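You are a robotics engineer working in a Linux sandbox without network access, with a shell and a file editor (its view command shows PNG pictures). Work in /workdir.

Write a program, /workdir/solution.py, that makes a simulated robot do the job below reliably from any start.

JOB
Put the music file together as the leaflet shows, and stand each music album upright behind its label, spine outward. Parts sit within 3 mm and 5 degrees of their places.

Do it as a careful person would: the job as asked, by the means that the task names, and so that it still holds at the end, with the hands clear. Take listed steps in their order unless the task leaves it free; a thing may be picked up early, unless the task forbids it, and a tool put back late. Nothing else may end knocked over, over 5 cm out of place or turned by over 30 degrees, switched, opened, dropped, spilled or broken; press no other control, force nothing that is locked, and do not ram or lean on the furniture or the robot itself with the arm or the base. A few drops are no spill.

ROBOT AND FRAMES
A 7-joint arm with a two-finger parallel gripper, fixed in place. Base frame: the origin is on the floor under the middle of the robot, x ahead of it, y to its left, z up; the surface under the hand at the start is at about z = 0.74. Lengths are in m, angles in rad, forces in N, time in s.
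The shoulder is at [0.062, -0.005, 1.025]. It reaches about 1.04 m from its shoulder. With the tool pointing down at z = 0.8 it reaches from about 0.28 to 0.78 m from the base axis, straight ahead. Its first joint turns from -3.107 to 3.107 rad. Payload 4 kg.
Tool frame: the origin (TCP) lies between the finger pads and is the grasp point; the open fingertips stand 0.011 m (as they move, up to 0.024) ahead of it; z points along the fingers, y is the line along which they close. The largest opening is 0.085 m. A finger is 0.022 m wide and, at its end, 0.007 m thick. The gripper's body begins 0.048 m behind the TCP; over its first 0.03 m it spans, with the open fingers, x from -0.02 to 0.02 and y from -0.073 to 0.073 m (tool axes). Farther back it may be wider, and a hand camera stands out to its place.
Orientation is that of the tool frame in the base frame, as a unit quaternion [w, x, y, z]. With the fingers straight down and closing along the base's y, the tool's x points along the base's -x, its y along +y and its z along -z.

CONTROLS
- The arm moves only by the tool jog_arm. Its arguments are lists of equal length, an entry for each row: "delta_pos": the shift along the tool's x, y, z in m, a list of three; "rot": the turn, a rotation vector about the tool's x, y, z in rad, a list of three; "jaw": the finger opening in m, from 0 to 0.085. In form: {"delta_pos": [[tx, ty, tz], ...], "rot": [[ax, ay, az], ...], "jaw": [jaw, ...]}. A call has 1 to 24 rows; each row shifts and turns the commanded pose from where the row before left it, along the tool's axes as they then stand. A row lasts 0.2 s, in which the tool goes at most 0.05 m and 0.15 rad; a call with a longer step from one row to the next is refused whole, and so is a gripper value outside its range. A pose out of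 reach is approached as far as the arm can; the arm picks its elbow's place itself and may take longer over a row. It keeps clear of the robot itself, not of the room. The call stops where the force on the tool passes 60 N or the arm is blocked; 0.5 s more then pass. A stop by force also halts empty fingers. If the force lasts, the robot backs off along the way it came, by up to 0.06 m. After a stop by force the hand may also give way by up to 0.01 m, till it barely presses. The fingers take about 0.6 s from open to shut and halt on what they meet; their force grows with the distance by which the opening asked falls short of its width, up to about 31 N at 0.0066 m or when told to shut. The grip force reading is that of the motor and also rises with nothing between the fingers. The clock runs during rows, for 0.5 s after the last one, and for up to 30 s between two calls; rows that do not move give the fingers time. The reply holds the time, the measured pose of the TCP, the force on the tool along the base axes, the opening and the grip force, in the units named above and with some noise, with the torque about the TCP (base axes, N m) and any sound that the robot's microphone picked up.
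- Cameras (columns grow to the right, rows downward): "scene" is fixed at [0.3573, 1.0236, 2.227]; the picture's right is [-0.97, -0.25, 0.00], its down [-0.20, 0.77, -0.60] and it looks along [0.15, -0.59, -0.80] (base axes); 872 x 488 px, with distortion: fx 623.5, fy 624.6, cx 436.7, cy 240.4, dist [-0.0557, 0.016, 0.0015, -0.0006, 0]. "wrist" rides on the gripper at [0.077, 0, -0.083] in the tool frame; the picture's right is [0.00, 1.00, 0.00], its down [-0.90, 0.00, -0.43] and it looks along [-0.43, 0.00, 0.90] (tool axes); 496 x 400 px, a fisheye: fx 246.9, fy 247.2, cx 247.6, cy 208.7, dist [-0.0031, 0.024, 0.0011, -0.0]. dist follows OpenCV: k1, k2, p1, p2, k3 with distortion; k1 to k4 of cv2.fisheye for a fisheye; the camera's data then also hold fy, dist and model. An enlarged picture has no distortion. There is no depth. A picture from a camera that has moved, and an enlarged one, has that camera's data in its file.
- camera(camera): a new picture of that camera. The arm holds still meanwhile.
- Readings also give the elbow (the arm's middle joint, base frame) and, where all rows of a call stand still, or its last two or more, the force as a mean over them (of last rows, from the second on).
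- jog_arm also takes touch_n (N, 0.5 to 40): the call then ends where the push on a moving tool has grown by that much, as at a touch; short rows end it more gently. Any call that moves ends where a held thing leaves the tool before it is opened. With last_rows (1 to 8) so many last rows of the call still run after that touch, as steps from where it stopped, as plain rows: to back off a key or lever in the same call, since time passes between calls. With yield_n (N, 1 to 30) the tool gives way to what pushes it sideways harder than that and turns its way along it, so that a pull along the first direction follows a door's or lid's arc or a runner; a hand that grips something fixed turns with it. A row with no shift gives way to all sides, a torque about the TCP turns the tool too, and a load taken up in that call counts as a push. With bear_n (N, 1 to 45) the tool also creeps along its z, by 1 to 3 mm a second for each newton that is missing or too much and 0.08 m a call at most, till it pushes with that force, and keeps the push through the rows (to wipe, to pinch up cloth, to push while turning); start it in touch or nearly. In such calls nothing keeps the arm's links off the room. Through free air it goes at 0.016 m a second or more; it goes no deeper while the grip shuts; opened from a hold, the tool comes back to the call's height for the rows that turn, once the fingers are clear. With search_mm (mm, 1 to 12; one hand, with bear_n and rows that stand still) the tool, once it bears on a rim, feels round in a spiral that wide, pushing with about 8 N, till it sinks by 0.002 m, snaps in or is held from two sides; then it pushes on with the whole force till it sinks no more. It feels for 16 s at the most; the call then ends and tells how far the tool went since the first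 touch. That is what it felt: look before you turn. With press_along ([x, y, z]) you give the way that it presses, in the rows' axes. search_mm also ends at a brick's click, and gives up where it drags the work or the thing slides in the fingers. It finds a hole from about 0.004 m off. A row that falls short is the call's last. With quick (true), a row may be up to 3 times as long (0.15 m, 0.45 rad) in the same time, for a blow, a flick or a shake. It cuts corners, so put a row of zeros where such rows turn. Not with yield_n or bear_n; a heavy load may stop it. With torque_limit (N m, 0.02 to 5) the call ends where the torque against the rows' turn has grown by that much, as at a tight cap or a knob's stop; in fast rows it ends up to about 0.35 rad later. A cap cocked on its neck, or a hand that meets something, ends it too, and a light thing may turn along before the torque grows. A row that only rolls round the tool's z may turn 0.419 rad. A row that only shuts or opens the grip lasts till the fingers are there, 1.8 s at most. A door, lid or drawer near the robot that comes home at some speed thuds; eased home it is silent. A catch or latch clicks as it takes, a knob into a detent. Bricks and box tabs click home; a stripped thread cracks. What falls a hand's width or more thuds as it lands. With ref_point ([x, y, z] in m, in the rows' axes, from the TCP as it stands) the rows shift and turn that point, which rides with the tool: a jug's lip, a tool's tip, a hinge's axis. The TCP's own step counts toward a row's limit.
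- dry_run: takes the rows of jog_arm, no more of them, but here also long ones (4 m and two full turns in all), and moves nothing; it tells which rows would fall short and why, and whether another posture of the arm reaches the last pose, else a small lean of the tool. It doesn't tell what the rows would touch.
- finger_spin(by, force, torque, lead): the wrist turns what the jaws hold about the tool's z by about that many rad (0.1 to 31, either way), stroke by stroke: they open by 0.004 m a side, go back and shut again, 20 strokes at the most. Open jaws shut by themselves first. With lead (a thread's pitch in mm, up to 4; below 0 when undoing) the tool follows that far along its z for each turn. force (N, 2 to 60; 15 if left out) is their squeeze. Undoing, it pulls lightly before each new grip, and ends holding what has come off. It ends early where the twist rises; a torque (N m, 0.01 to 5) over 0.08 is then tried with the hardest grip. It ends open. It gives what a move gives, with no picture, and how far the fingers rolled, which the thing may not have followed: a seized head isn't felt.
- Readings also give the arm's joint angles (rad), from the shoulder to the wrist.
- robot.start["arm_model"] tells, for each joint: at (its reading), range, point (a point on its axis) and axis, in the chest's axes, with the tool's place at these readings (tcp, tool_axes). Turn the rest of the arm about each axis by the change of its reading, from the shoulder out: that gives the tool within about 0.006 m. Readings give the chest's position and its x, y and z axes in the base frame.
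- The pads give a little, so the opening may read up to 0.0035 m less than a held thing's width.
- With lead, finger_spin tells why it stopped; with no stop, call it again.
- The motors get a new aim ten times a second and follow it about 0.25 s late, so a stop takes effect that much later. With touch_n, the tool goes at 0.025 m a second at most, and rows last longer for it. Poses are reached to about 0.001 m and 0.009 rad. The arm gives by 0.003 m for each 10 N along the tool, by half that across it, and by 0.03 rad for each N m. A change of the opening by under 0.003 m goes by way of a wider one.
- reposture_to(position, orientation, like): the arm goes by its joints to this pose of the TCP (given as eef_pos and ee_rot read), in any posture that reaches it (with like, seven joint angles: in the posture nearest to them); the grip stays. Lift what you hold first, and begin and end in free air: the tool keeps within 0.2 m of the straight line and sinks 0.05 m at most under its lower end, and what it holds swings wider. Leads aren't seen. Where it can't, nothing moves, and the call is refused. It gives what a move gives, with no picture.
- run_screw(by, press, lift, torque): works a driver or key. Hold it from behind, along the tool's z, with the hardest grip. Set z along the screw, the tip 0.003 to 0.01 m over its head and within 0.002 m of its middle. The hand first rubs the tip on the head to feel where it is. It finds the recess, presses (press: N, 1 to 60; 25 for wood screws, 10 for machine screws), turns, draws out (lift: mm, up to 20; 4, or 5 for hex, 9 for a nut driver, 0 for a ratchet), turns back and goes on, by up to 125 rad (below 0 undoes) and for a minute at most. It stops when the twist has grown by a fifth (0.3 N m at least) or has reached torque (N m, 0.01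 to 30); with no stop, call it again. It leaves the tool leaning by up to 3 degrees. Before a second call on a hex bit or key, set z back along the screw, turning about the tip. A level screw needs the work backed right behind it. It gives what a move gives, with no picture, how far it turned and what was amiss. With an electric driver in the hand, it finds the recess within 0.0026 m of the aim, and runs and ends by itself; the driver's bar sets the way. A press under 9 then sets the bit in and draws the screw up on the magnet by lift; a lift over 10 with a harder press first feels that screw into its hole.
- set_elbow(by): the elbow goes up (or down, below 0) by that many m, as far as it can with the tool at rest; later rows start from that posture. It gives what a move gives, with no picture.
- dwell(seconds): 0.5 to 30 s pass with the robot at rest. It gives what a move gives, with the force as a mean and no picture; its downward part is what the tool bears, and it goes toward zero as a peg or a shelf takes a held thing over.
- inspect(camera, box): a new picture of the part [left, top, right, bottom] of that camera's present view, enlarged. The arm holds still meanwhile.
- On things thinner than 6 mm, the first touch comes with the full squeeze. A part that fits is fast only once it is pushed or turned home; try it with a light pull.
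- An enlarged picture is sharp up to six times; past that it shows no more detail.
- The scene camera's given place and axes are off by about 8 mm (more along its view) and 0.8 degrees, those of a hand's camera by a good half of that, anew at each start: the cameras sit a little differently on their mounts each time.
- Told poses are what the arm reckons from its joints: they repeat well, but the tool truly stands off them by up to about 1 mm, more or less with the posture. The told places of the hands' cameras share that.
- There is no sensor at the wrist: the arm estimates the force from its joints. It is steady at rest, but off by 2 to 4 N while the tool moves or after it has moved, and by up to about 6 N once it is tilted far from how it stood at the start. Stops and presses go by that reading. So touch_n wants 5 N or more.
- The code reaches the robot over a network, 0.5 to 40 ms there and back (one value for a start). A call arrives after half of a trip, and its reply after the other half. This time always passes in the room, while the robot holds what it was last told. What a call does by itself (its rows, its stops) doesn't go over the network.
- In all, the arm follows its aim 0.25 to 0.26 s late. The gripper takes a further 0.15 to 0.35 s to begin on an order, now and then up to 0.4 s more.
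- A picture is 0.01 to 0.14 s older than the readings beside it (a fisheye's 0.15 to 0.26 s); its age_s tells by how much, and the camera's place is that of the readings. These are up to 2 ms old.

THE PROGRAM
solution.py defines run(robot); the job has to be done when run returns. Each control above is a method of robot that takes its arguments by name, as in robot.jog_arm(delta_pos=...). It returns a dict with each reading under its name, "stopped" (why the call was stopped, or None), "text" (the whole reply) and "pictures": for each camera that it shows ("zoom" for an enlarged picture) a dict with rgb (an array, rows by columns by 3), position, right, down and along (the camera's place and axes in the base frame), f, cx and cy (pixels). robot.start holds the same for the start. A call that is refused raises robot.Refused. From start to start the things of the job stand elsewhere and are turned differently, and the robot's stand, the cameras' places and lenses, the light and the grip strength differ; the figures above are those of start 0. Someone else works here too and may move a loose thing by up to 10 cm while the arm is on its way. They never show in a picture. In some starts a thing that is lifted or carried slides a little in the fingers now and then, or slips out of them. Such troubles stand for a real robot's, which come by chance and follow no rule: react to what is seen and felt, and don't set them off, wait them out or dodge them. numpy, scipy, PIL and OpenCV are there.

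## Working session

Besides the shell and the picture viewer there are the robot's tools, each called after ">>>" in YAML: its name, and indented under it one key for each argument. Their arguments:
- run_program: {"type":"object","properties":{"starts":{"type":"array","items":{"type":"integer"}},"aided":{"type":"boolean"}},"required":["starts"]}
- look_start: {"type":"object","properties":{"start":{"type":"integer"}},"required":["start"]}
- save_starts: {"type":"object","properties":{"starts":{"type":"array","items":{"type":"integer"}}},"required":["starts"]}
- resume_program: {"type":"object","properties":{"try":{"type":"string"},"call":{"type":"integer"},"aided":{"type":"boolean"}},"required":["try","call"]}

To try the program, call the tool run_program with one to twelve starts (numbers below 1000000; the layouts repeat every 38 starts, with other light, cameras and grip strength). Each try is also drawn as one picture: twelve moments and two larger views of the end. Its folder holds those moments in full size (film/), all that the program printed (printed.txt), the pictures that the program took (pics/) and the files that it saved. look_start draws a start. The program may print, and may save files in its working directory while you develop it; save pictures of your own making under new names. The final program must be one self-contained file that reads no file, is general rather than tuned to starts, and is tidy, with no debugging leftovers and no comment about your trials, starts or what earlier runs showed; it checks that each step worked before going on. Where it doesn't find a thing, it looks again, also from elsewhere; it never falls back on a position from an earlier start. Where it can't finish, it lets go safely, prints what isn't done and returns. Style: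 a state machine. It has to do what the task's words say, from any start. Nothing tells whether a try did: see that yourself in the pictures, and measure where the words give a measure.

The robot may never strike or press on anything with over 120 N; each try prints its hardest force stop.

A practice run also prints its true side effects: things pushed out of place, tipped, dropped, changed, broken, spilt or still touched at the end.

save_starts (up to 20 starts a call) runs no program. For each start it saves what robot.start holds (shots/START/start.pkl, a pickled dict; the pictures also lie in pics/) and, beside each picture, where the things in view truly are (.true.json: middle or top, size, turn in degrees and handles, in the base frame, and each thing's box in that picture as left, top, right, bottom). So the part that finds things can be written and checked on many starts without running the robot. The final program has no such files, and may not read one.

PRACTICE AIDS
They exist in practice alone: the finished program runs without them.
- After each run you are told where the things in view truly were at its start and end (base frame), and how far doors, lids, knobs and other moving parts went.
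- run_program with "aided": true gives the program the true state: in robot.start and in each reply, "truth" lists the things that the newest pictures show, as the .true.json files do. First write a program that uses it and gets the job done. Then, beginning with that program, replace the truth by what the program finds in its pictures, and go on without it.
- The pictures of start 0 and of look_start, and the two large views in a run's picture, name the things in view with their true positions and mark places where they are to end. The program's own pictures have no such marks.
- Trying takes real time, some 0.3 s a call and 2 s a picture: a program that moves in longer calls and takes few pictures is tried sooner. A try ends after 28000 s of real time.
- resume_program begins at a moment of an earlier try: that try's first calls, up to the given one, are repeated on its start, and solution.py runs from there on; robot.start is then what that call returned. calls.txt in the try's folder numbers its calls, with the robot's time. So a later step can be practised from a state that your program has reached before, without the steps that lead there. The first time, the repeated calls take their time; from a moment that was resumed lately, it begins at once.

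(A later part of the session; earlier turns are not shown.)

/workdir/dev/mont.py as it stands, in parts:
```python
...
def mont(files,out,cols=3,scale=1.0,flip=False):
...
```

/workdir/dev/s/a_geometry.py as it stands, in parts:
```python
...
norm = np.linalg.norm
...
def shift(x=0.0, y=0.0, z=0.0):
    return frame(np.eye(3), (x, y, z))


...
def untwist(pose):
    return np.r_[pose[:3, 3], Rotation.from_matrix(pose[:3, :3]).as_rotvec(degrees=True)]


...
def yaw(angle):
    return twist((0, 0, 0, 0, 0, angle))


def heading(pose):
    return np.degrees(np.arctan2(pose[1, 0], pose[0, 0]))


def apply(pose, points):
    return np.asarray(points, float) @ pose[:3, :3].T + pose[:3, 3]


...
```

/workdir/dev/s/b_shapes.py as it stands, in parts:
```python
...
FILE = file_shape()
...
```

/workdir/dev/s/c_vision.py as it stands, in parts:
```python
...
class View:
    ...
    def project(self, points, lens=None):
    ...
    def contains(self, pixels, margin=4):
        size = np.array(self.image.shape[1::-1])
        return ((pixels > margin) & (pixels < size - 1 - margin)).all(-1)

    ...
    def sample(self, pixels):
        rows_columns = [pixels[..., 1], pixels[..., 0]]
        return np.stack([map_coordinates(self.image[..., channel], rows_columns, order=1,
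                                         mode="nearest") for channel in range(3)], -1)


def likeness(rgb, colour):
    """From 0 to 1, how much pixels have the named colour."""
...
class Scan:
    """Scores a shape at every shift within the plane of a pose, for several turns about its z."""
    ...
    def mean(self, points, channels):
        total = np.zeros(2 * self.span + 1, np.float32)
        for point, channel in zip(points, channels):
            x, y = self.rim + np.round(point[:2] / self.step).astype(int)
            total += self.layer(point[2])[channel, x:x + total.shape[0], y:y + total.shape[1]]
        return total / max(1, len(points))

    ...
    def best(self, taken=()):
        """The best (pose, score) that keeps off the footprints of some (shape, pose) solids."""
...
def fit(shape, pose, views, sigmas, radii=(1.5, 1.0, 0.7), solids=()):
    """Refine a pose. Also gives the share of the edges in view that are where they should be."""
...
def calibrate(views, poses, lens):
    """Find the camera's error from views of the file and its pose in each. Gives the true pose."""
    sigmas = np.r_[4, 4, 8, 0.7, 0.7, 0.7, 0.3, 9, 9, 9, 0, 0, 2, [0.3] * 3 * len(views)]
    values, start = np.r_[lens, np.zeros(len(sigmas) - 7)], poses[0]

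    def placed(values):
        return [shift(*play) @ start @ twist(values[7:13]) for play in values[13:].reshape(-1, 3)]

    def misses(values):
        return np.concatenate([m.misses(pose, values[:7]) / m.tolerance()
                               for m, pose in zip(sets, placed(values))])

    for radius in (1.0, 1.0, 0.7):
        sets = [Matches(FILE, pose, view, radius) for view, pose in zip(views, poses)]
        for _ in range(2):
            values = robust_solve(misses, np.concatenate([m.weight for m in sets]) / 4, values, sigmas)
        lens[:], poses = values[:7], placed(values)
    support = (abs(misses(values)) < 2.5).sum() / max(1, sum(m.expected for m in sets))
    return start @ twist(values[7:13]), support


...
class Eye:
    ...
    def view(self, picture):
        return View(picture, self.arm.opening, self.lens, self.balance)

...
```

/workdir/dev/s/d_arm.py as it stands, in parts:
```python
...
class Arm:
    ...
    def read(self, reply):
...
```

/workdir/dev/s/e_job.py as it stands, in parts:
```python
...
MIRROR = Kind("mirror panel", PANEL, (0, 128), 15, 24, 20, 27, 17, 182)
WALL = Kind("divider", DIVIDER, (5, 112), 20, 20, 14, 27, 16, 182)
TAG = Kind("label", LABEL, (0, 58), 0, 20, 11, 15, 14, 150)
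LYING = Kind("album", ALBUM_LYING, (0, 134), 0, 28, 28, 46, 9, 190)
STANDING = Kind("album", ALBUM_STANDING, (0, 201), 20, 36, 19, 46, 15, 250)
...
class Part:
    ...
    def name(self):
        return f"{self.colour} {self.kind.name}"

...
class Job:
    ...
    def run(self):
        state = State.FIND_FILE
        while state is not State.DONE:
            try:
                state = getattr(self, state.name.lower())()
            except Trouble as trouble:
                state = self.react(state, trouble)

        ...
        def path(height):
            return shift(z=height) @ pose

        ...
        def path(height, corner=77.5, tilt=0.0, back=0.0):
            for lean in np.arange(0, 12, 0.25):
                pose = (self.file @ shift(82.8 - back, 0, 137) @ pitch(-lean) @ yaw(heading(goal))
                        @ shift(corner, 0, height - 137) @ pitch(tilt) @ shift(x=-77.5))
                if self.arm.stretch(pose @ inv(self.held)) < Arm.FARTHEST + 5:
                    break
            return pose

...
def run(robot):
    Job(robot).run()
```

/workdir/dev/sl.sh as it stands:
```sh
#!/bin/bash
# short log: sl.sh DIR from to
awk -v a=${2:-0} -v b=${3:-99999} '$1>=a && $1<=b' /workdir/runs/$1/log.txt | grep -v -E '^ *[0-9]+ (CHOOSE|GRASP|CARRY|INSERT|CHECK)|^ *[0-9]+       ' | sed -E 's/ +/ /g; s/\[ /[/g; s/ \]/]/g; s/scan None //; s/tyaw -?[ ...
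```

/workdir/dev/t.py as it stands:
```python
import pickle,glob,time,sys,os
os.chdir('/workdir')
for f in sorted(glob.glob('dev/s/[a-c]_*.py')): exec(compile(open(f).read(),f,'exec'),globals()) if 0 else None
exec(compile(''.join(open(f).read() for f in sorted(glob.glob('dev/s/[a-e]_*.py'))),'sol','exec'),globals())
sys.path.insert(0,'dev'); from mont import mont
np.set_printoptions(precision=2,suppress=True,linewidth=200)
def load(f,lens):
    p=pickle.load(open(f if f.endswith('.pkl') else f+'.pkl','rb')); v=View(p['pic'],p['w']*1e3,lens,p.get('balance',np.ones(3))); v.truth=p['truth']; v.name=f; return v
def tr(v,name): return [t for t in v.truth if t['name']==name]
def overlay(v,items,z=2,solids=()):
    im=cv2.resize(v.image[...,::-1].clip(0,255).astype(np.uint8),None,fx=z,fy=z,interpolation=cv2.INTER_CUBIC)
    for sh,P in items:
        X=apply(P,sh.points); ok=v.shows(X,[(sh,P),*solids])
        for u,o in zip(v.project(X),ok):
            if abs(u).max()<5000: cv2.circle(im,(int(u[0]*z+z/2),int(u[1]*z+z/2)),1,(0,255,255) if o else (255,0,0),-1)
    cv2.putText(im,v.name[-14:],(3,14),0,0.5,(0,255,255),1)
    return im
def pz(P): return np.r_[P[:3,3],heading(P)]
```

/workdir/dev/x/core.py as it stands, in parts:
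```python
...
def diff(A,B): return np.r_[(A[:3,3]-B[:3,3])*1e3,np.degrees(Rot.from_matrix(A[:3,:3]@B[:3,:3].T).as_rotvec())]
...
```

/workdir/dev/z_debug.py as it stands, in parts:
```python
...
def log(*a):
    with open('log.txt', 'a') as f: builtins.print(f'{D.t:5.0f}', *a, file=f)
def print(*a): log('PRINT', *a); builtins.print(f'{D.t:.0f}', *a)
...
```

```bash
cd /workdir; for s in 19 14 7; do ls -l --time-style=+%T runs/016_start$s/v001.pkl runs/016_start$s/v016.pkl | awk '{printf "%s ", $6}'; echo; done; head -30 runs/017_start0/calls.txt | cut -c1-150; python3 - <<'E'
import os,re,numpy as np
d='/workdir/runs/017_start0/'
mt=[os.path.getmtime(f'{d}v{n:03d}.pkl') for n in range(1,327)]
print(np.round(np.diff(mt)).astype(int).tolist())
E
nproc; uptime; free -m; ps aux --sort=-%cpu | head -5 | cut -c1-200
```

```text
13:30:27 13:31:48 
13:30:27 13:31:45 
13:30:27 13:31:48 
1 8.6 s reposture_to
2 9.8 s jog_arm
3 9.8 s camera
4 12.3 s reposture_to
5 13.4 s jog_arm
6 13.5 s camera
7 17.7 s reposture_to
8 18.9 s jog_arm
9 18.9 s camera
10 21.8 s reposture_to
11 23.0 s jog_arm
12 23.0 s inspect
13 24.7 s jog_arm
14 30.6 s reposture_to
15 31.8 s jog_arm
16 31.8 s inspect
17 33.8 s jog_arm
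18 38.7 s reposture_to
19 39.9 s jog_arm
20 39.9 s inspect
21 41.6 s jog_arm
22 45.8 s reposture_to
23 46.9 s jog_arm
24 47.0 s inspect
25 48.6 s jog_arm
26 53.6 s reposture_to
27 54.7 s jog_arm
28 54.7 s inspect
29 56.4 s jog_arm
30 62.3 s reposture_to
[10, 5, 6, 6, 10, 8, 8, 8, 9, 7, 5, 6, 1, 3, 1, 5, 1, 3, 1, 24, 2, 8, 1, 3, 1, 4, 1, 3, 1, 3, 1, 6, 3, 6, 6, 7, 1, 3, 1, 17, 75, 3, 7, 3, 6, 4, 8, 1, 3, 1, 70, 3, 7, 2, 7, 5, 7, 1, 3, 1, 13, 6, 8, 8, 6, 9, 1, 3, 1, 20, 5, 22, 6, 7, 6, 7, 12, 1, 3, 1, 27, 7, 5, 9, 6, 117, 5, 11, 9, 16, 2, 8, 2, 146, 7, 16, 5, 9, 8, 10, 2, 6, 2, 144, 7, 12, 5, 13, 9, 13, 2, 7, 2, 139, 6, 16, 4, 9, 7, 13, 1, 5, 1, 49, 5, 13, 4, 9, 6, 13, 1, 5, 1, 56, 4, 15, 3, 8, 7, 15, 1, 5, 1, 62, 4, 10, 3, 8, 7, 12, 1, 7, 1, 53, 3, 19, 3, 9, 8, 12, 1, 6, 1, 62, 5, 17, 4, 10, 9, 137, 4, 10, 10, 12, 1, 68, 5, 9, 4, 12, 9, 144, 4, 9, 11, 13, 2, 65, 5, 5, 2, 4, 4, 115, 6, 14, 11, 21, 2, 77, 8, 15, 6, 15, 13, 196, 6, 14, 14, 23, 2, 92, 8, 12, 6, 14, 11, 185, 5, 13, 14, 21, 2, 80, 10, 6, 20, 2, 12, 2, 9, 2, 10, 2, 12, 1, 22, 12, 2, 10, 1, 11, 2, 8, 2, 11, 2, 16, 20, 2, 15, 1, 11, 1, 9, 1, 7, 2, 17, 17, 1, 11, 2, 11, 1, 8, 2, 11, 2, 20, 14, 2, 9, 2, 11, 1, 11, 2, 12, 2, 15, 20, 2, 10, 2, 11, 2, 10, 2, 9, 2, 13, 19, 2, 9, 1, 9, 1, 9, 1, 10, 1, 23, 12, 1, 8, 1, 6, 1, 7, 1, 7, 1, 9, 14, 1, 8, 1, 7, 1, 8, 1, 10, 1, 8]
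2
 14:59:53 up  6:16,  0 users,  load average: 0.01, 0.04, 0.01
               total        used        free      shared  buff/cache   available
Mem:            3984         308        3732          13         133        3675
Swap:              0           0           0
USER       PID %CPU %MEM    VSZ   RSS TTY      STAT START   TIME COMMAND
root         1  0.2  0.3  65228 13292 ?        S<Ll 08:43   1:04 /process_api --firecracker-init --addr 0.0.0.0:2024 --max-ws-buffer-size 32768 --block-local-connections --log-vsock-port 5002 --contro
root      2910  0.2  0.0      0     0 ?        I    12:41   0:20 [kdamond.0]
root      3858  0.0  0.0      0     0 ?        I    14:52   0:00 [kworker/1:1-events]
```

```bash
cd /workdir; dev/sl.sh 017_start0 799 1010; echo ...; dev/sl.sh 017_start0 1250 1390
```

```text
 799 file v166 fit [0.71] [622.5 -0.7 747.1 0.] err [-0.6 -1.1 -0.4] tilt 0
 799 verify purple label v166 scan 0.18 fit [1.0] [-0.4 -0.4 -0.2 0. -0.1 0.2] True err [-0.1 -0.6 -0.2] tilt 0
 799 LOCATE yellow album 
 806 measure v167 scan 0.75 fit [0.89] [603. -357.2 751.3 -0.3] err [-1.1 -0.5 -1.7] tilt 90
 808 measure v168 scan 0.52 fit [1.0] [604.5 -357.3 751.3 -0.3] err [0.4 -0.7 -1.7] tilt 90
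812 [-0.6,0.9] 814 [-0.6,0.84]  hold v170 fit [0.14] grip [0.4 -0.4 134.1] err [-0.1 0.7 -0.7] tilt 90
 814 STAND_UP yellow album [-0.6 0.9 -0. 0.7 0. 1.5 0.6] 
 843 feel 60 -2.8 -3.6 -3.4 -2.5 -3.7 -4.1 -3.2 -3.9 -3.9
 854 feel 12 -3.2 -3.1 -2.9 -2.5 -2.8 -2.8 1.2 6.1 BEAR@-2
 870 LOCATE yellow album 
 874 measure v171 scan 0.92 fit [0.91] [572.8 -356.7 751.3 -0.4] err [-0.4 -0.2 -1.7] tilt 0
 876 measure v172 scan 0.61 fit [1.0] [573.1 -357.1 751.3 -0.4] err [-0. -0.7 -1.7] tilt 0
880 [-2.0,0.72] 882 [-2.4,0.9]  hold v174 fit [0.25] grip [0.4 0.2 200.7] err [-0.6 -0.9 -0.4] tilt 0
 888 file v175 fit [0.69] [622.3 0.3 748. 0.] err [-0.8 -0.1 0.5] tilt 0
888 [-2.0,0.66]  hold v176 fit [0.81] grip [0.4 0.9 200.7] err [0.4 -1.3 -0.8] tilt 0
 908 feel 24.0 -3.9 -4.7 -4.7 -4.8 -3.7 -4.8 -3.6 -3.8 0.1 4.2 BEAR@6
 916 file v178 fit [0.68] [622.2 -0.1 747.6 -0.] err [-0.9 -0.5 0.1] tilt 0
 916 verify yellow album v178 scan 0.66 fit [1.0] [-1.3 0.9 -0.9 -0. 0.2 -0.2] True err [-0.5 0.2 -0.] tilt 0
 916 LOCATE red album 
 921 measure v179 scan 0.57 fit [0.84] [604.6 -311.2 751.6 -0.3] err [0.5 -0.6 -1.4] tilt 90
 922 measure v180 scan 0.4 fit [0.75] [607.1 -311.6 751.6 -0.3] err [3. -1. -1.4] tilt 90
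926 [6.4,0.56] 929 [6.2,0.54]  hold v182 fit [0.1] grip [0.3 0.5 134.3] err [2.9 -0.4 -0.7] tilt 90
 929 STAND_UP red album [-0.5 0.9 -0. 0.9 0. 1.4 0.5] 
 957 feel 60 -3.0 -3.0 -2.8 -2.3 -2.3 -3.7 -4.1 -3.3 -3.6
 967 feel 12 -3.5 -2.8 -2.9 -3.2 -2.8 1.7 6.2 BEAR@0
 984 LOCATE red album 
 988 measure v183 scan 0.88 fit [0.91] [575.5 -310.5 751.6 -0.7] err [-0.6 -0.1 -1.4] tilt 0
 989 measure v184 scan 0.61 fit [1.0] [575.7 -310.8 751.6 -0.7] err [-0.4 -0.3 -1.4] tilt 0
993 [-1.2,0.91] 995 [-1.4,0.89]  hold v186 fit [0.76] grip [-0.5 0.8 200.6] err [0.1 -1.2 -1.] tilt 0
 1000 file v187 fit [0.73] [622.2 -0. 748. -0.] err [-0.9 -0.4 0.5] tilt 0
1000 [-1.4,0.85]  hold v188 fit [1.0] grip [-0.5 1. 200.4] err [0.1 -1.1 -0.5] tilt 0
...
 1251 file v214 fit [0.74] [622.6 -0.3 748. -0.] err [-0.5 -0.7 0.5] tilt 0
 1251 verify purple album v214 scan 0.67 fit [1.0] [-2.1 0.6 -0.3 -0. 0.1 0.1] True err [-0.1 -0.3 0.8] tilt 0
 1251 LOCATE blue album 
 1254 measure v215 scan 0.63 fit [0.93] [604.2 -172.7 752.3 -0.4] err [0.1 -0.1 -0.7] tilt 90
 1256 measure v216 scan 0.44 fit [1.0] [604.3 -173.5 752.3 -0.3] err [0.2 -0.9 -0.7] tilt 90
1260 [-0.8,0.89] 1263 [-0.8,0.91]  hold v218 fit [0.14] grip [0.1 -0.5 134.5] err [-0.7 0.6 -0.2] tilt 90
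 1263 STAND_UP blue album [-0.3 0.7 -0. 1.2 0. 1.3 0.3] 
 1290 feel 60 -3.3 -4.0 -2.8 -2.3 -2.5 -2.7 -2.9 -3.1 -2.9
 1303 feel 12 -4.2 -3.4 -3.4 -3.1 -2.6 -2.9 -2.3 2.8 6.3 BEAR@-4
 1319 LOCATE blue album 
 1323 measure v219 scan 0.89 fit [1.0] [573.3 -264.5 751.8 -0.2] err [-0.9 -0.1 -1.2] tilt 0
 1324 measure v220 scan 0.59 fit [0.91] [573.6 -264.9 751.8 -0.2] err [-0.5 -0.4 -1.2] tilt 0
1328 [-1.4,0.92] 1331 [-1.6,0.93]  hold v222 fit [0.2] grip [0.1 0.3 200.7] err [0.4 0.3 0.1] tilt 0
 1335 file v223 fit [0.68] [622.7 -0.5 748.1 -0.1] err [-0.4 -0.9 0.6] tilt 0
1335 [-2.2,0.75]  hold v224 fit [1.0] grip [0.1 0.9 199.9] err [0.4 -0.9 0.4] tilt 0
 1354 feel 24.0 -5.4 -4.4 -4.6 -4.3 -3.3 -3.8 -3.4 -0.9 BEAR@10
 1360 PRINT check (blue album): the file does not show
 1360 REACT v227 scan 0.31 fit [0.43, 0.43, 0.19] -> SURVEY
 1360 SURVEY blue album [-0.1 0.3 -0.1 1.6 0. 1. 0.] 
 1379 scores v237 [0.44]
 1379 LOCATE blue album 
 1385 PRINT locate (blue album): it is not where it was
 1385 REACT v238 scan 0.26 fit [0.27] -> SURVEY
 1385 SURVEY blue album [0.3 0.5 0. 1.2 0.1 1.1 -0.4] 
```

```bash
cd /workdir; df -h /workdir | tail -1; cat >> dev/t.py <<'E'
KINDS={'mirror panel':MIRROR,'divider':WALL,'label':TAG,'album':LYING}
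def L(run,n):
    f=f'runs/{run}/v{n:03d}.pkl'; p=pickle.load(open(f,'rb')); v=load(f,p['lens']); v.p=p; v.name=f'{run[:3]}.{run[9:]} v{n}'
    if p['part']: v.kind=STANDING if p['part'][1] else KINDS[p['part'][0]]; v.colour=p['part'][2]
    return v
def bgr(v,z=1):
    im=cv2.resize((255*(v.image[...,::-1].clip(0,255)/255)**0.75).astype(np.uint8),None,fx=z,fy=z,interpolation=cv2.INTER_CUBIC if z>=1 else cv2.INTER_AREA); cv2.putText(im,v.name,(3,14),0,0.5,(0,255,255),1); return im
def marks(v,pts,z=1,im=None,col=(0,255,255)):
    im=bgr(v,z) if im is None else im
    for u in v.project(np.array(pts)): 
        if abs(u).max()<5000: cv2.circle(im,(int(u[0]*z+z/2),int(u[1]*z+z/2)),2,col,-1)
    return im
E
cat > dev/t7.py <<'E'
exec(open('/workdir/dev/t.py').read())
ims=[]
for n in (35,38,40,41,119,120,122,124,139,150,160,164):
    v=L('017_start0',n); P=v.tool@v.p['held']
    ims.append(marks(v,apply(P,[np.add(e,(0,s*4,0)) for e,_ in v.kind.shape.ends for s in (-1,1)]),0.75))
mont(ims,'pics/a.png',4,1.0)
E
python3 dev/t7.py
```

```text
/dev/vda        252G  3.0G   79G   4% /
```

View /workdir/pics/a.png

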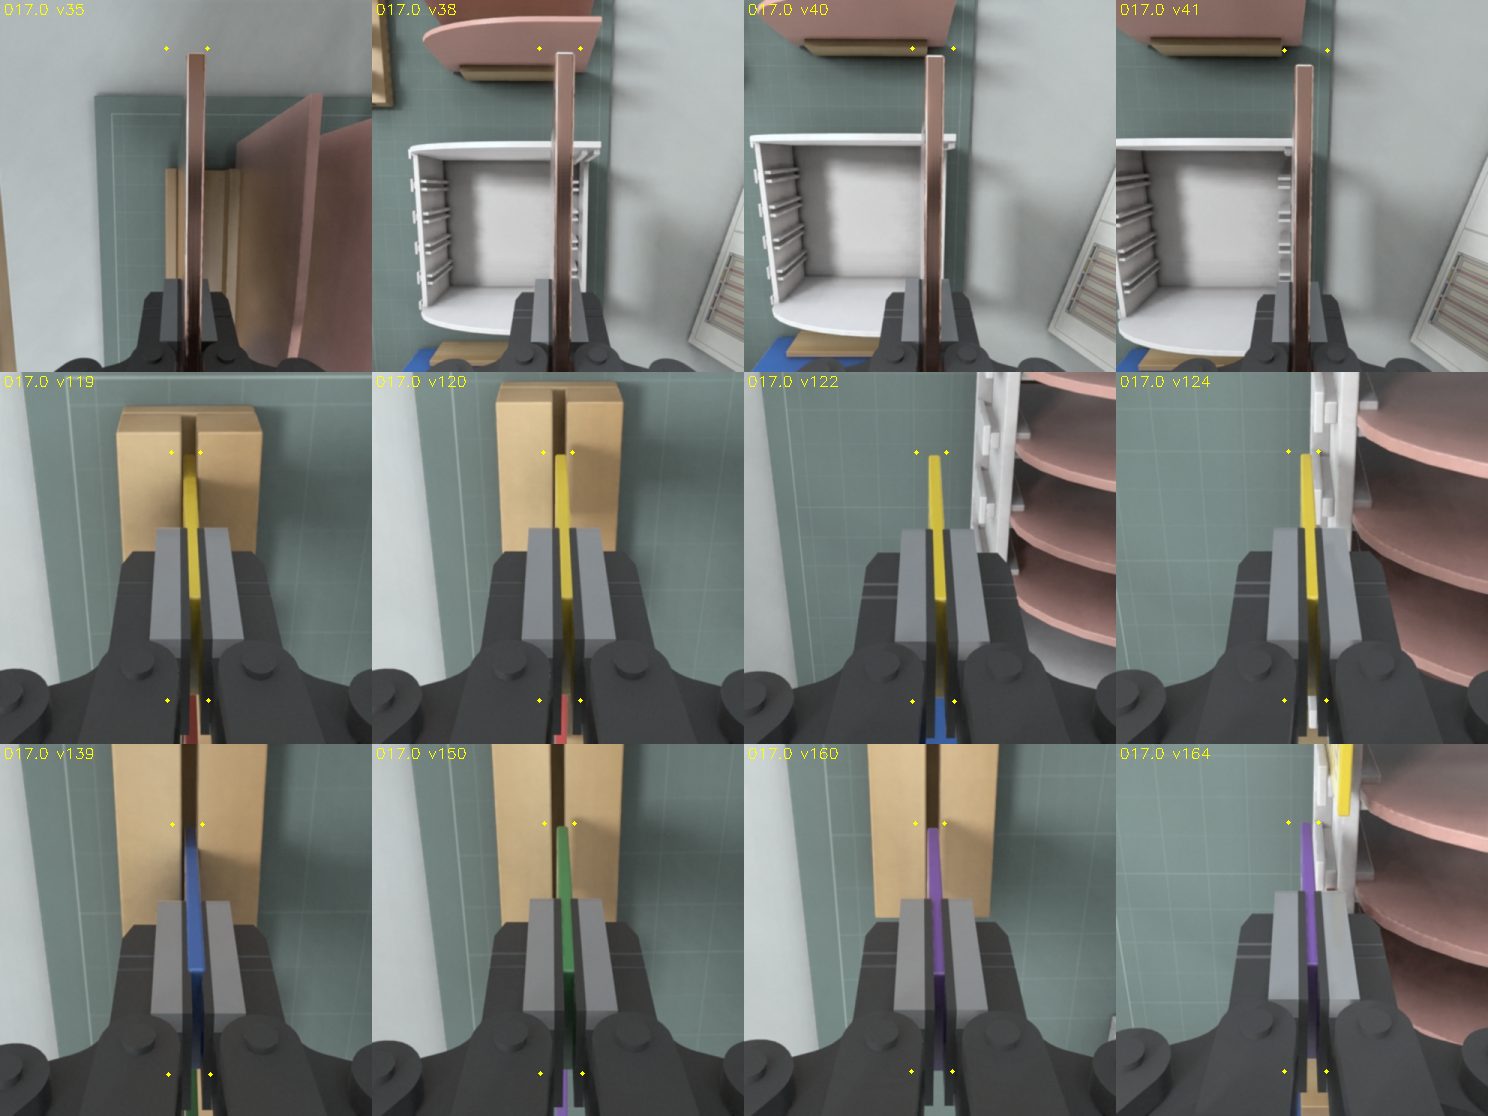

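```bash
cd /workdir; cat > dev/t8.py <<'E'
exec(open('/workdir/dev/t.py').read())
import re
def end2(shape, pose, view, drops, end, back, colour):
    def pixels(offset):
        return view.project(apply(pose, np.add(end, offset)) - drops[:, None] * (0, 0, 1))
    def colours(steps, side):
        return view.sample(tip[:, None] + back[:, None] * steps[:, None] + across[:, None] * side)
    def contrast(a, b):
        difference = norm(a - b, axis=-1)
        return difference / (difference + 20)
    def stripe(steps):
        half = shape.size[1] / 2
        middle = colours(steps, 0)
        sides = [np.max([contrast(colours(steps, side * inner), colours(steps, side * (half + 1.3))) for inner in (0, half - 0.5)], 0) for side in (-1, 1)]
        return (np.minimum(*sides) * (likeness(middle, colour) if colour else 1)).mean(1)
    tip = pixels((0, 0, 0))
    across, back = pixels((0, 1, 0)) - tip, pixels(back) - tip
    back /= norm(back, axis=1, keepdims=True)
    mm = norm(across, axis=1).mean()
    near, far = np.linspace(0.4, 1.4, 4) * mm, np.linspace(1.5, 6, 6) * mm
    cut = np.mean([contrast(colours(np.array([2.0]), side), colours(np.array([-2.0]), side))[:, 0]
                   for side in np.array([-0.2, 0, 0.2]) * shape.size[1]], 0)
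    return cut * np.sqrt(np.maximum(stripe(near) - stripe(-near) + 0.1, 0) * np.maximum(stripe(far) - stripe(-far) + 0.2, 0)) * view.contains(tip)
def prof(f,shape,pose,view,colour):
    drops = np.arange(-7, 45, 0.2)
    score = np.mean([maximum_filter1d(f(shape, pose, view, drops, *end, colour), spread) for end in shape.ends for spread in (1, 13)], 0) / (1 + abs(drops) / 80)
    k=score.argmax(); o=np.where(abs(drops-drops[k])>2.6,score,0); j=o.argmax()
    return f'{drops[k]:5.1f} {score[k]:.2f} ({drops[j]:5.1f} {o[j]/score[k]:.2f})'
ns=[int(m) for m in re.findall(r'sag v(\d+)',open('runs/017_start0/log.txt').read())]
for n in ns:
    if 62<=n<=86: continue
    v=L('017_start0',n); P=v.tool@v.p['held']; c=v.colour if v.kind in (TAG,LYING) else None
    a,b=prof(end_evidence,v.kind.shape,P,v,c),prof(end2,v.kind.shape,P,v,c)
    if float(a[-5:-1])>0.5 or float(b[-5:-1])>0.5: print(n,v.kind.name[:5],a,b)
E
python3 dev/t8.py
```

```text
35 mirro   3.0 0.18 ( 32.8 0.54)   3.2 0.17 ( 32.2 0.47)
40 mirro  -1.4 0.51 (  3.6 0.89)   3.8 0.33 ( -1.2 0.92)
41 mirro   8.2 0.25 ( 10.8 0.84)   8.2 0.26 ( -2.2 0.80)
46 divid   6.6 0.32 (  4.0 0.60)   6.6 0.28 (  4.0 0.61)
47 divid   6.6 0.34 (  9.2 0.51)   6.6 0.31 (  4.0 0.48)
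56 divid   6.6 0.30 (  9.2 0.68)   7.0 0.25 (  9.6 0.54)
57 divid   7.2 0.33 (  9.8 0.57)   7.0 0.30 (  9.6 0.60)
89 divid   3.6 0.67 (  1.0 0.75)   3.6 0.65 (  1.0 0.64)
92 divid   3.2 0.79 (  5.8 0.52)   3.0 0.69 (  5.6 0.56)
99 divid   6.2 0.40 (  3.6 0.51)   6.2 0.35 (  3.6 0.47)
100 divid   6.2 0.32 (  8.8 0.54)   6.0 0.29 (  8.6 0.54)
102 divid   5.8 0.59 (  8.4 0.50)   5.6 0.53 (  8.2 0.58)
110 divid   3.0 0.31 (  5.6 0.51)   3.2 0.27 (  0.6 0.52)
124 label  -1.6 0.46 ( -4.2 0.51)  -1.8 0.43 ( -4.4 0.40)
129 label  -3.4 0.13 ( -7.0 0.74)  -4.2 0.11 ( -7.0 0.69)
134 label  -3.0 0.41 ( -5.6 0.52)  -3.2 0.38 ( -5.8 0.39)
139 label  30.6 0.16 ( -7.0 0.70)  30.6 0.15 ( -7.0 0.45)
144 label  -0.2 0.34 ( 31.8 0.53)  -0.2 0.32 ( 31.6 0.55)
149 label  17.0 0.05 ( -7.0 0.87)  17.0 0.04 ( -2.6 0.97)
159 label  -7.0 0.10 ( -3.8 0.86)  -3.4 0.05 ( -6.6 0.93)
173 album  -2.0 0.72 ( -4.6 0.55)  -2.8 0.65 ( -0.2 0.62)
174 album  -2.4 0.90 (  0.2 0.55)  -2.8 0.82 ( -0.2 0.59)
176 album  -2.0 0.66 ( -4.6 0.75)  -1.4 0.65 ( -4.4 0.66)
185 album  -1.2 0.91 ( -3.8 0.53)  -1.6 0.83 (  1.0 0.49)
186 album  -1.4 0.89 (  1.2 0.56)  -1.2 0.83 ( -3.8 0.50)
188 album  -1.4 0.85 ( -4.0 0.70)  -1.2 0.78 ( -3.8 0.58)
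197 album  -0.8 0.89 (  1.8 0.56)  -1.0 0.83 (  1.6 0.53)
198 album  -0.4 0.88 ( -3.0 0.48)  -1.0 0.83 (  1.6 0.56)
200 album  -4.8 0.34 ( -0.4 0.81)  -5.0 0.30 (  0.6 0.60)
209 album  -0.4 0.94 ( -3.0 0.50)  -1.0 0.86 (  1.6 0.54)
210 album  -0.6 0.88 (  2.0 0.48)  -1.0 0.84 (  1.6 0.54)
212 album  -2.0 0.57 ( -4.6 0.86)  -1.6 0.41 ( -4.2 0.84)
221 album  -1.4 0.92 (  1.2 0.47)  -1.8 0.85 (  0.8 0.53)
222 album  -1.6 0.93 (  1.0 0.53)  -1.8 0.86 (  0.8 0.52)
224 album  -2.2 0.75 (  0.4 0.82)  -2.0 0.56 ( -5.4 0.69)
```

```bash
cd /workdir; cat > dev/t9.py <<'E'
exec(open('/workdir/dev/t.py').read())
import re
NAMES = {'mirror panel': 'mirror panel', 'divider': 'file divider', 'label': 'file label', 'album': 'music album'}
def terr(v,name, shape, pose):
    c = apply(pose, (0, 0, shape.size[2] / 2)); Ls = [t for t in v.truth if t['name'] == name]
    t = min(Ls, key=lambda t: norm(np.multiply(t['centre'], 1e3) - c))
    return c - np.multiply(t['centre'], 1e3), t['tilt']
def recal(run,level):
    lens=np.zeros(7); views=[];poses=[]
    for n in range(5,11):
        v=L(run,n); v.lens=lens; F=v.p['file']
        scans = [Scan(FILE, F @ shift(z=dz), [v], (15, 15), np.arange(-3, 4, 1.5), 1.25) for dz in range(-20, 21, 5)]
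        guess, _ = max((scan.best() for scan in scans), key=lambda found: found[1])
        pose, support = fit(FILE, guess, [v], (5, 5, 5, 1, 1, 2), radii=(2, 1.5, 1, 1))
        views.append(v); poses.append(pose)
    F,s=calibrate(views,poses,lens)
    print(run,lens,untwist(F),round(s,3),terr(v,'music file',FILE,F)[0]); return lens,F
if __name__=='__main__':
  for run in ('016_start19','016_start14','016_start7','017_start0'): lens,F=recal(run,1)
  for n in [int(m) for m in re.findall(r'measure v(\d+)',open('runs/017_start0/log.txt').read())]:
    v=L(run,n); v.lens=lens; P=v.p['part'][3].copy(); P=shift(P[0,3],P[1,3],F[2,3]+6)@yaw(heading(P)); sh=v.kind.shape
    pose,sc=Scan(sh,P,[v],(8,8),np.arange(-6,6.1,.75),0.5,None if v.kind is STANDING else v.colour).best()
    pose,s=fit(sh,pose,[v],(1,1,0,0,0,2),radii=(0.8,0.6))
    print(n,v.kind.name[:5],round(sc,2),round(s,2),*terr(v,NAMES[v.kind.name],sh,pose))
E
sed -i 's/values, start = np.r_\[lens, np.zeros(len(sigmas) - 7)\], poses\[0\]/values = np.r_[lens, np.zeros(len(sigmas) - 7)]\n    start = shift(*poses[0][:3, 3]) @ yaw(heading(poses[0]))/' dev/s/c_vision.py; python3 dev/t9.py
```

```text
016_start19 [ 2.61 -0.02  8.4  -0.18 -0.06 -0.41 -0.53] [524.    50.11 747.09   0.     0.    -0.05] 0.949 [ 0.    0.11 -0.41]
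016_start14 [-3.3  -4.21 -0.19 -0.53  0.    0.1  -0.51] [673.37 -99.74 746.91   0.     0.     0.02] 0.961 [-0.63  0.26 -0.59]
016_start7 [ 4.18  3.63  5.49 -0.32  0.16  0.09 -0.54] [673.89  48.85 745.96   0.     0.    -0.14] 0.952 [-0.11 -1.15 -1.54]
017_start0 [-2.36  0.69 -0.95 -0.12  0.35 -0.07 -0.41] [623.69  -0.51 747.12   0.     0.    -0.12] 0.942 [-0.31 -0.51 -0.38]
21 mirro 0.42 0.7 [0.22 0.33 0.12] 1
33 mirro 0.42 0.98 [ 0.45 -1.62  0.12] 1
34 mirro 0.39 0.71 [ 0.35 -2.32  0.12] 1
44 divid 0.71 0.9 [-0.18 -1.08  0.62] 1
45 divid 0.63 0.8 [ 0.2  -1.08  0.62] 1
54 divid 0.67 0.88 [-0.01 -1.54  0.62] 2
55 divid 0.59 0.94 [-0.27 -1.73  0.62] 2
87 divid 0.41 0.86 [12.24  2.12  0.62] 2
88 divid 0.69 0.96 [-0.04  1.85  0.62] 2
97 divid 0.7 0.96 [0.46 2.74 0.62] 3
98 divid 0.58 0.82 [1.52 2.46 0.62] 3
107 divid 0.7 0.92 [0.05 2.45 0.62] 3
108 divid 0.61 0.73 [0.02 2.51 0.62] 3
117 label 0.9 1.0 [ 1.24 -0.02  0.12] 0
118 label 0.45 1.0 [1.   0.24 0.12] 0
127 label 0.76 1.0 [0.43 0.18 0.12] 0
128 label 0.53 1.0 [-0.13  0.68  0.12] 0
137 label 0.8 1.0 [ 0.05 -0.23  0.12] 0
138 label 0.52 1.0 [0.23 0.19 0.12] 0
147 label 0.73 1.0 [ 0.32 -0.08  0.12] 0
148 label 0.48 1.0 [0.33 0.35 0.12] 0
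157 label 0.73 1.0 [-0.1  -0.07  0.12] 0
158 label 0.47 1.0 [0.29 0.8  0.12] 0
167 album 0.79 0.98 [ 0.47 -0.64  0.12] 90
168 album 0.51 0.89 [ 0.5  -0.62  0.12] 90
171 album 0.93 1.0 [-0.33 -0.55  0.12] 0
172 album 0.61 1.0 [-0.42 -0.78  0.12] 0
179 album 0.58 0.91 [ 0.42 -0.67  0.12] 90
180 album 0.4 0.97 [-0.41 -0.85  0.12] 90
183 album 0.89 1.0 [-0.61 -0.39  0.12] 0
184 album 0.61 1.0 [-0.76 -0.42  0.12] 0
191 album 0.49 0.86 [ 0.29 -0.47  0.12] 90
192 album 0.4 0.92 [ 0.11 -0.69  0.12] 90
195 album 0.9 1.0 [ 0.08 -1.06  0.12] 0
196 album 0.61 1.0 [ 0.21 -0.77  0.12] 0
203 album 0.58 0.93 [ 0.55 -0.31  0.12] 90
204 album 0.41 0.92 [-0.34 -0.7   0.12] 90
207 album 0.91 1.0 [-0.32 -0.26  0.12] 0
208 album 0.59 1.0 [-0.11 -0.25  0.12] 0
215 album 0.62 0.93 [ 0.95 -0.19  0.12] 90
216 album 0.44 0.86 [-0.77 -0.77  0.12] 90
219 album 0.91 1.0 [-0.68 -0.41  0.12] 0
220 album 0.6 1.0 [-0.85 -0.47  0.12] 0
```

```bash
cd /workdir; grep -h -i -E "stop|touch" runs/0*/log.txt runs/0*/printed.txt 2>/dev/null | cut -c1-230 | awk '!s[substr($0,1,200)]++' | head -20; grep -c . runs/017_start0/calls.txt; grep SOUND runs/017_start0/log.txt | head -5; grep -h -i -E "drop|left the|fell" runs/01[0-5]*/log.txt runs/01[0-5]*/printed.txt 2>/dev/null | cut -c1-200 | head
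```

```text
dict_keys(['stopped', 'text', 't', 'eef_pos', 'ee_rot', 'contact_force', 'moment', 'gripper_width', 'grip_force', 'joint angles', 'elbow', "joints allow a turn about the tool's z of", 'chest position', 'chest axes', 'truth', 'pict
0.7 {'stopped': None, 'text': 'every row is in reach', 'every row is in reach': '', 'truth': [{'name': 'mirror panel', 'centre': [0.635, 0.338, 0.833], 'size': [0.155, 0.004, 0.16], 'yaw': 0.0, 'tilt': 1, 'foot_top_z': [0.753, 0.9
0.72 {'stopped': None, 'text': 'every row is in reach', 'every row is in reach': '', 'truth': [{'name': 'mirror panel', 'centre': [0.635, 0.338, 0.833], 'size': [0.155, 0.004, 0.16], 'yaw': 0.0, 'tilt': 1, 'foot_top_z': [0.753, 0.
0.73 {'stopped': None, 'text': 'every row is in reach', 'every row is in reach': '', 'truth': [{'name': 'mirror panel', 'centre': [0.635, 0.338, 0.833], 'size': [0.155, 0.004, 0.16], 'yaw': 0.0, 'tilt': 1, 'foot_top_z': [0.753, 0.
0.74 {'stopped': None, 'text': 'every row is in reach', 'every row is in reach': '', 'truth': [{'name': 'mirror panel', 'centre': [0.635, 0.338, 0.833], 'size': [0.155, 0.004, 0.16], 'yaw': 0.0, 'tilt': 1, 'foot_top_z': [0.753, 0.
0.75 {'stopped': None, 'text': 'would fall short: row 1 (row 1: joint 4 at its end (1 is at the shoulder); short by 0.016 m and 0.0 rad; no clear posture reaches the last pose from here; it does with the tool turned by [0.0, -0.26
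0.76 {'stopped': None, 'text': 'would fall short: row 1 (row 1: joint 4 at its end (1 is at the shoulder); short by 0.03 m and 0.0 rad; no clear posture reaches the last pose from here; it does with the tool turned by [0.0, -0.262
STOP stopped in row 1: the force on the tool passed its limit at 66 N (the readings are from after the stop); the commanded pose is now the measured one
STOP stopped in row 1: the arm was blocked (hand on something outside); the commanded pose is now the measured one
STOP stopped in row 1: the force on the tool passed its limit at 67 N (the readings are from after the stop); the commanded pose is now the measured one
stops so far: 4, the hardest at 67 N
STOP  stopped in row 5: the force on the tool passed its limit at 60 N (the readings are from after the stop); the commanded pose is now the measured one
STOP  stopped in row 6: the force on the tool passed its limit at 60 N (the readings are from after the stop); the commanded pose is now the measured one
STOP  stopped in row 1: the force on the tool passed its limit at 66 N (the readings are from after the stop); the commanded pose is now the measured one
STOP  stopped in row 6: the force on the tool passed its limit at 66 N (the readings are from after the stop); the commanded pose is now the measured one
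STOP  stopped in row 3: the force on the tool passed its limit at 72 N (the readings are from after the stop); the commanded pose is now the measured one
STOP  stopped in row 18: the force on the tool passed its limit at 64 N (the readings are from after the stop); the commanded pose is now the measured one
STOP  stopped in row 11: the force on the tool passed its limit at 66 N (the readings are from after the stop); the commanded pose is now the measured one
STOP  stopped in row 5: the force on the tool passed its limit at 74 N (the readings are from after the stop); the commanded pose is now the measured one
STOP  stopped in row 19: the force on the tool passed its limit at 64 N (the readings are from after the stop); the commanded pose is now the measured one
1232
STOP carry stopped in row 10: the held thing left the tool; the commanded pose is now the measured one
STOP lift stopped in row 3: the held thing left the tool; the commanded pose is now the measured one
STOP lift stopped in row 3: the held thing left the tool; the commanded pose is now the measured one
```

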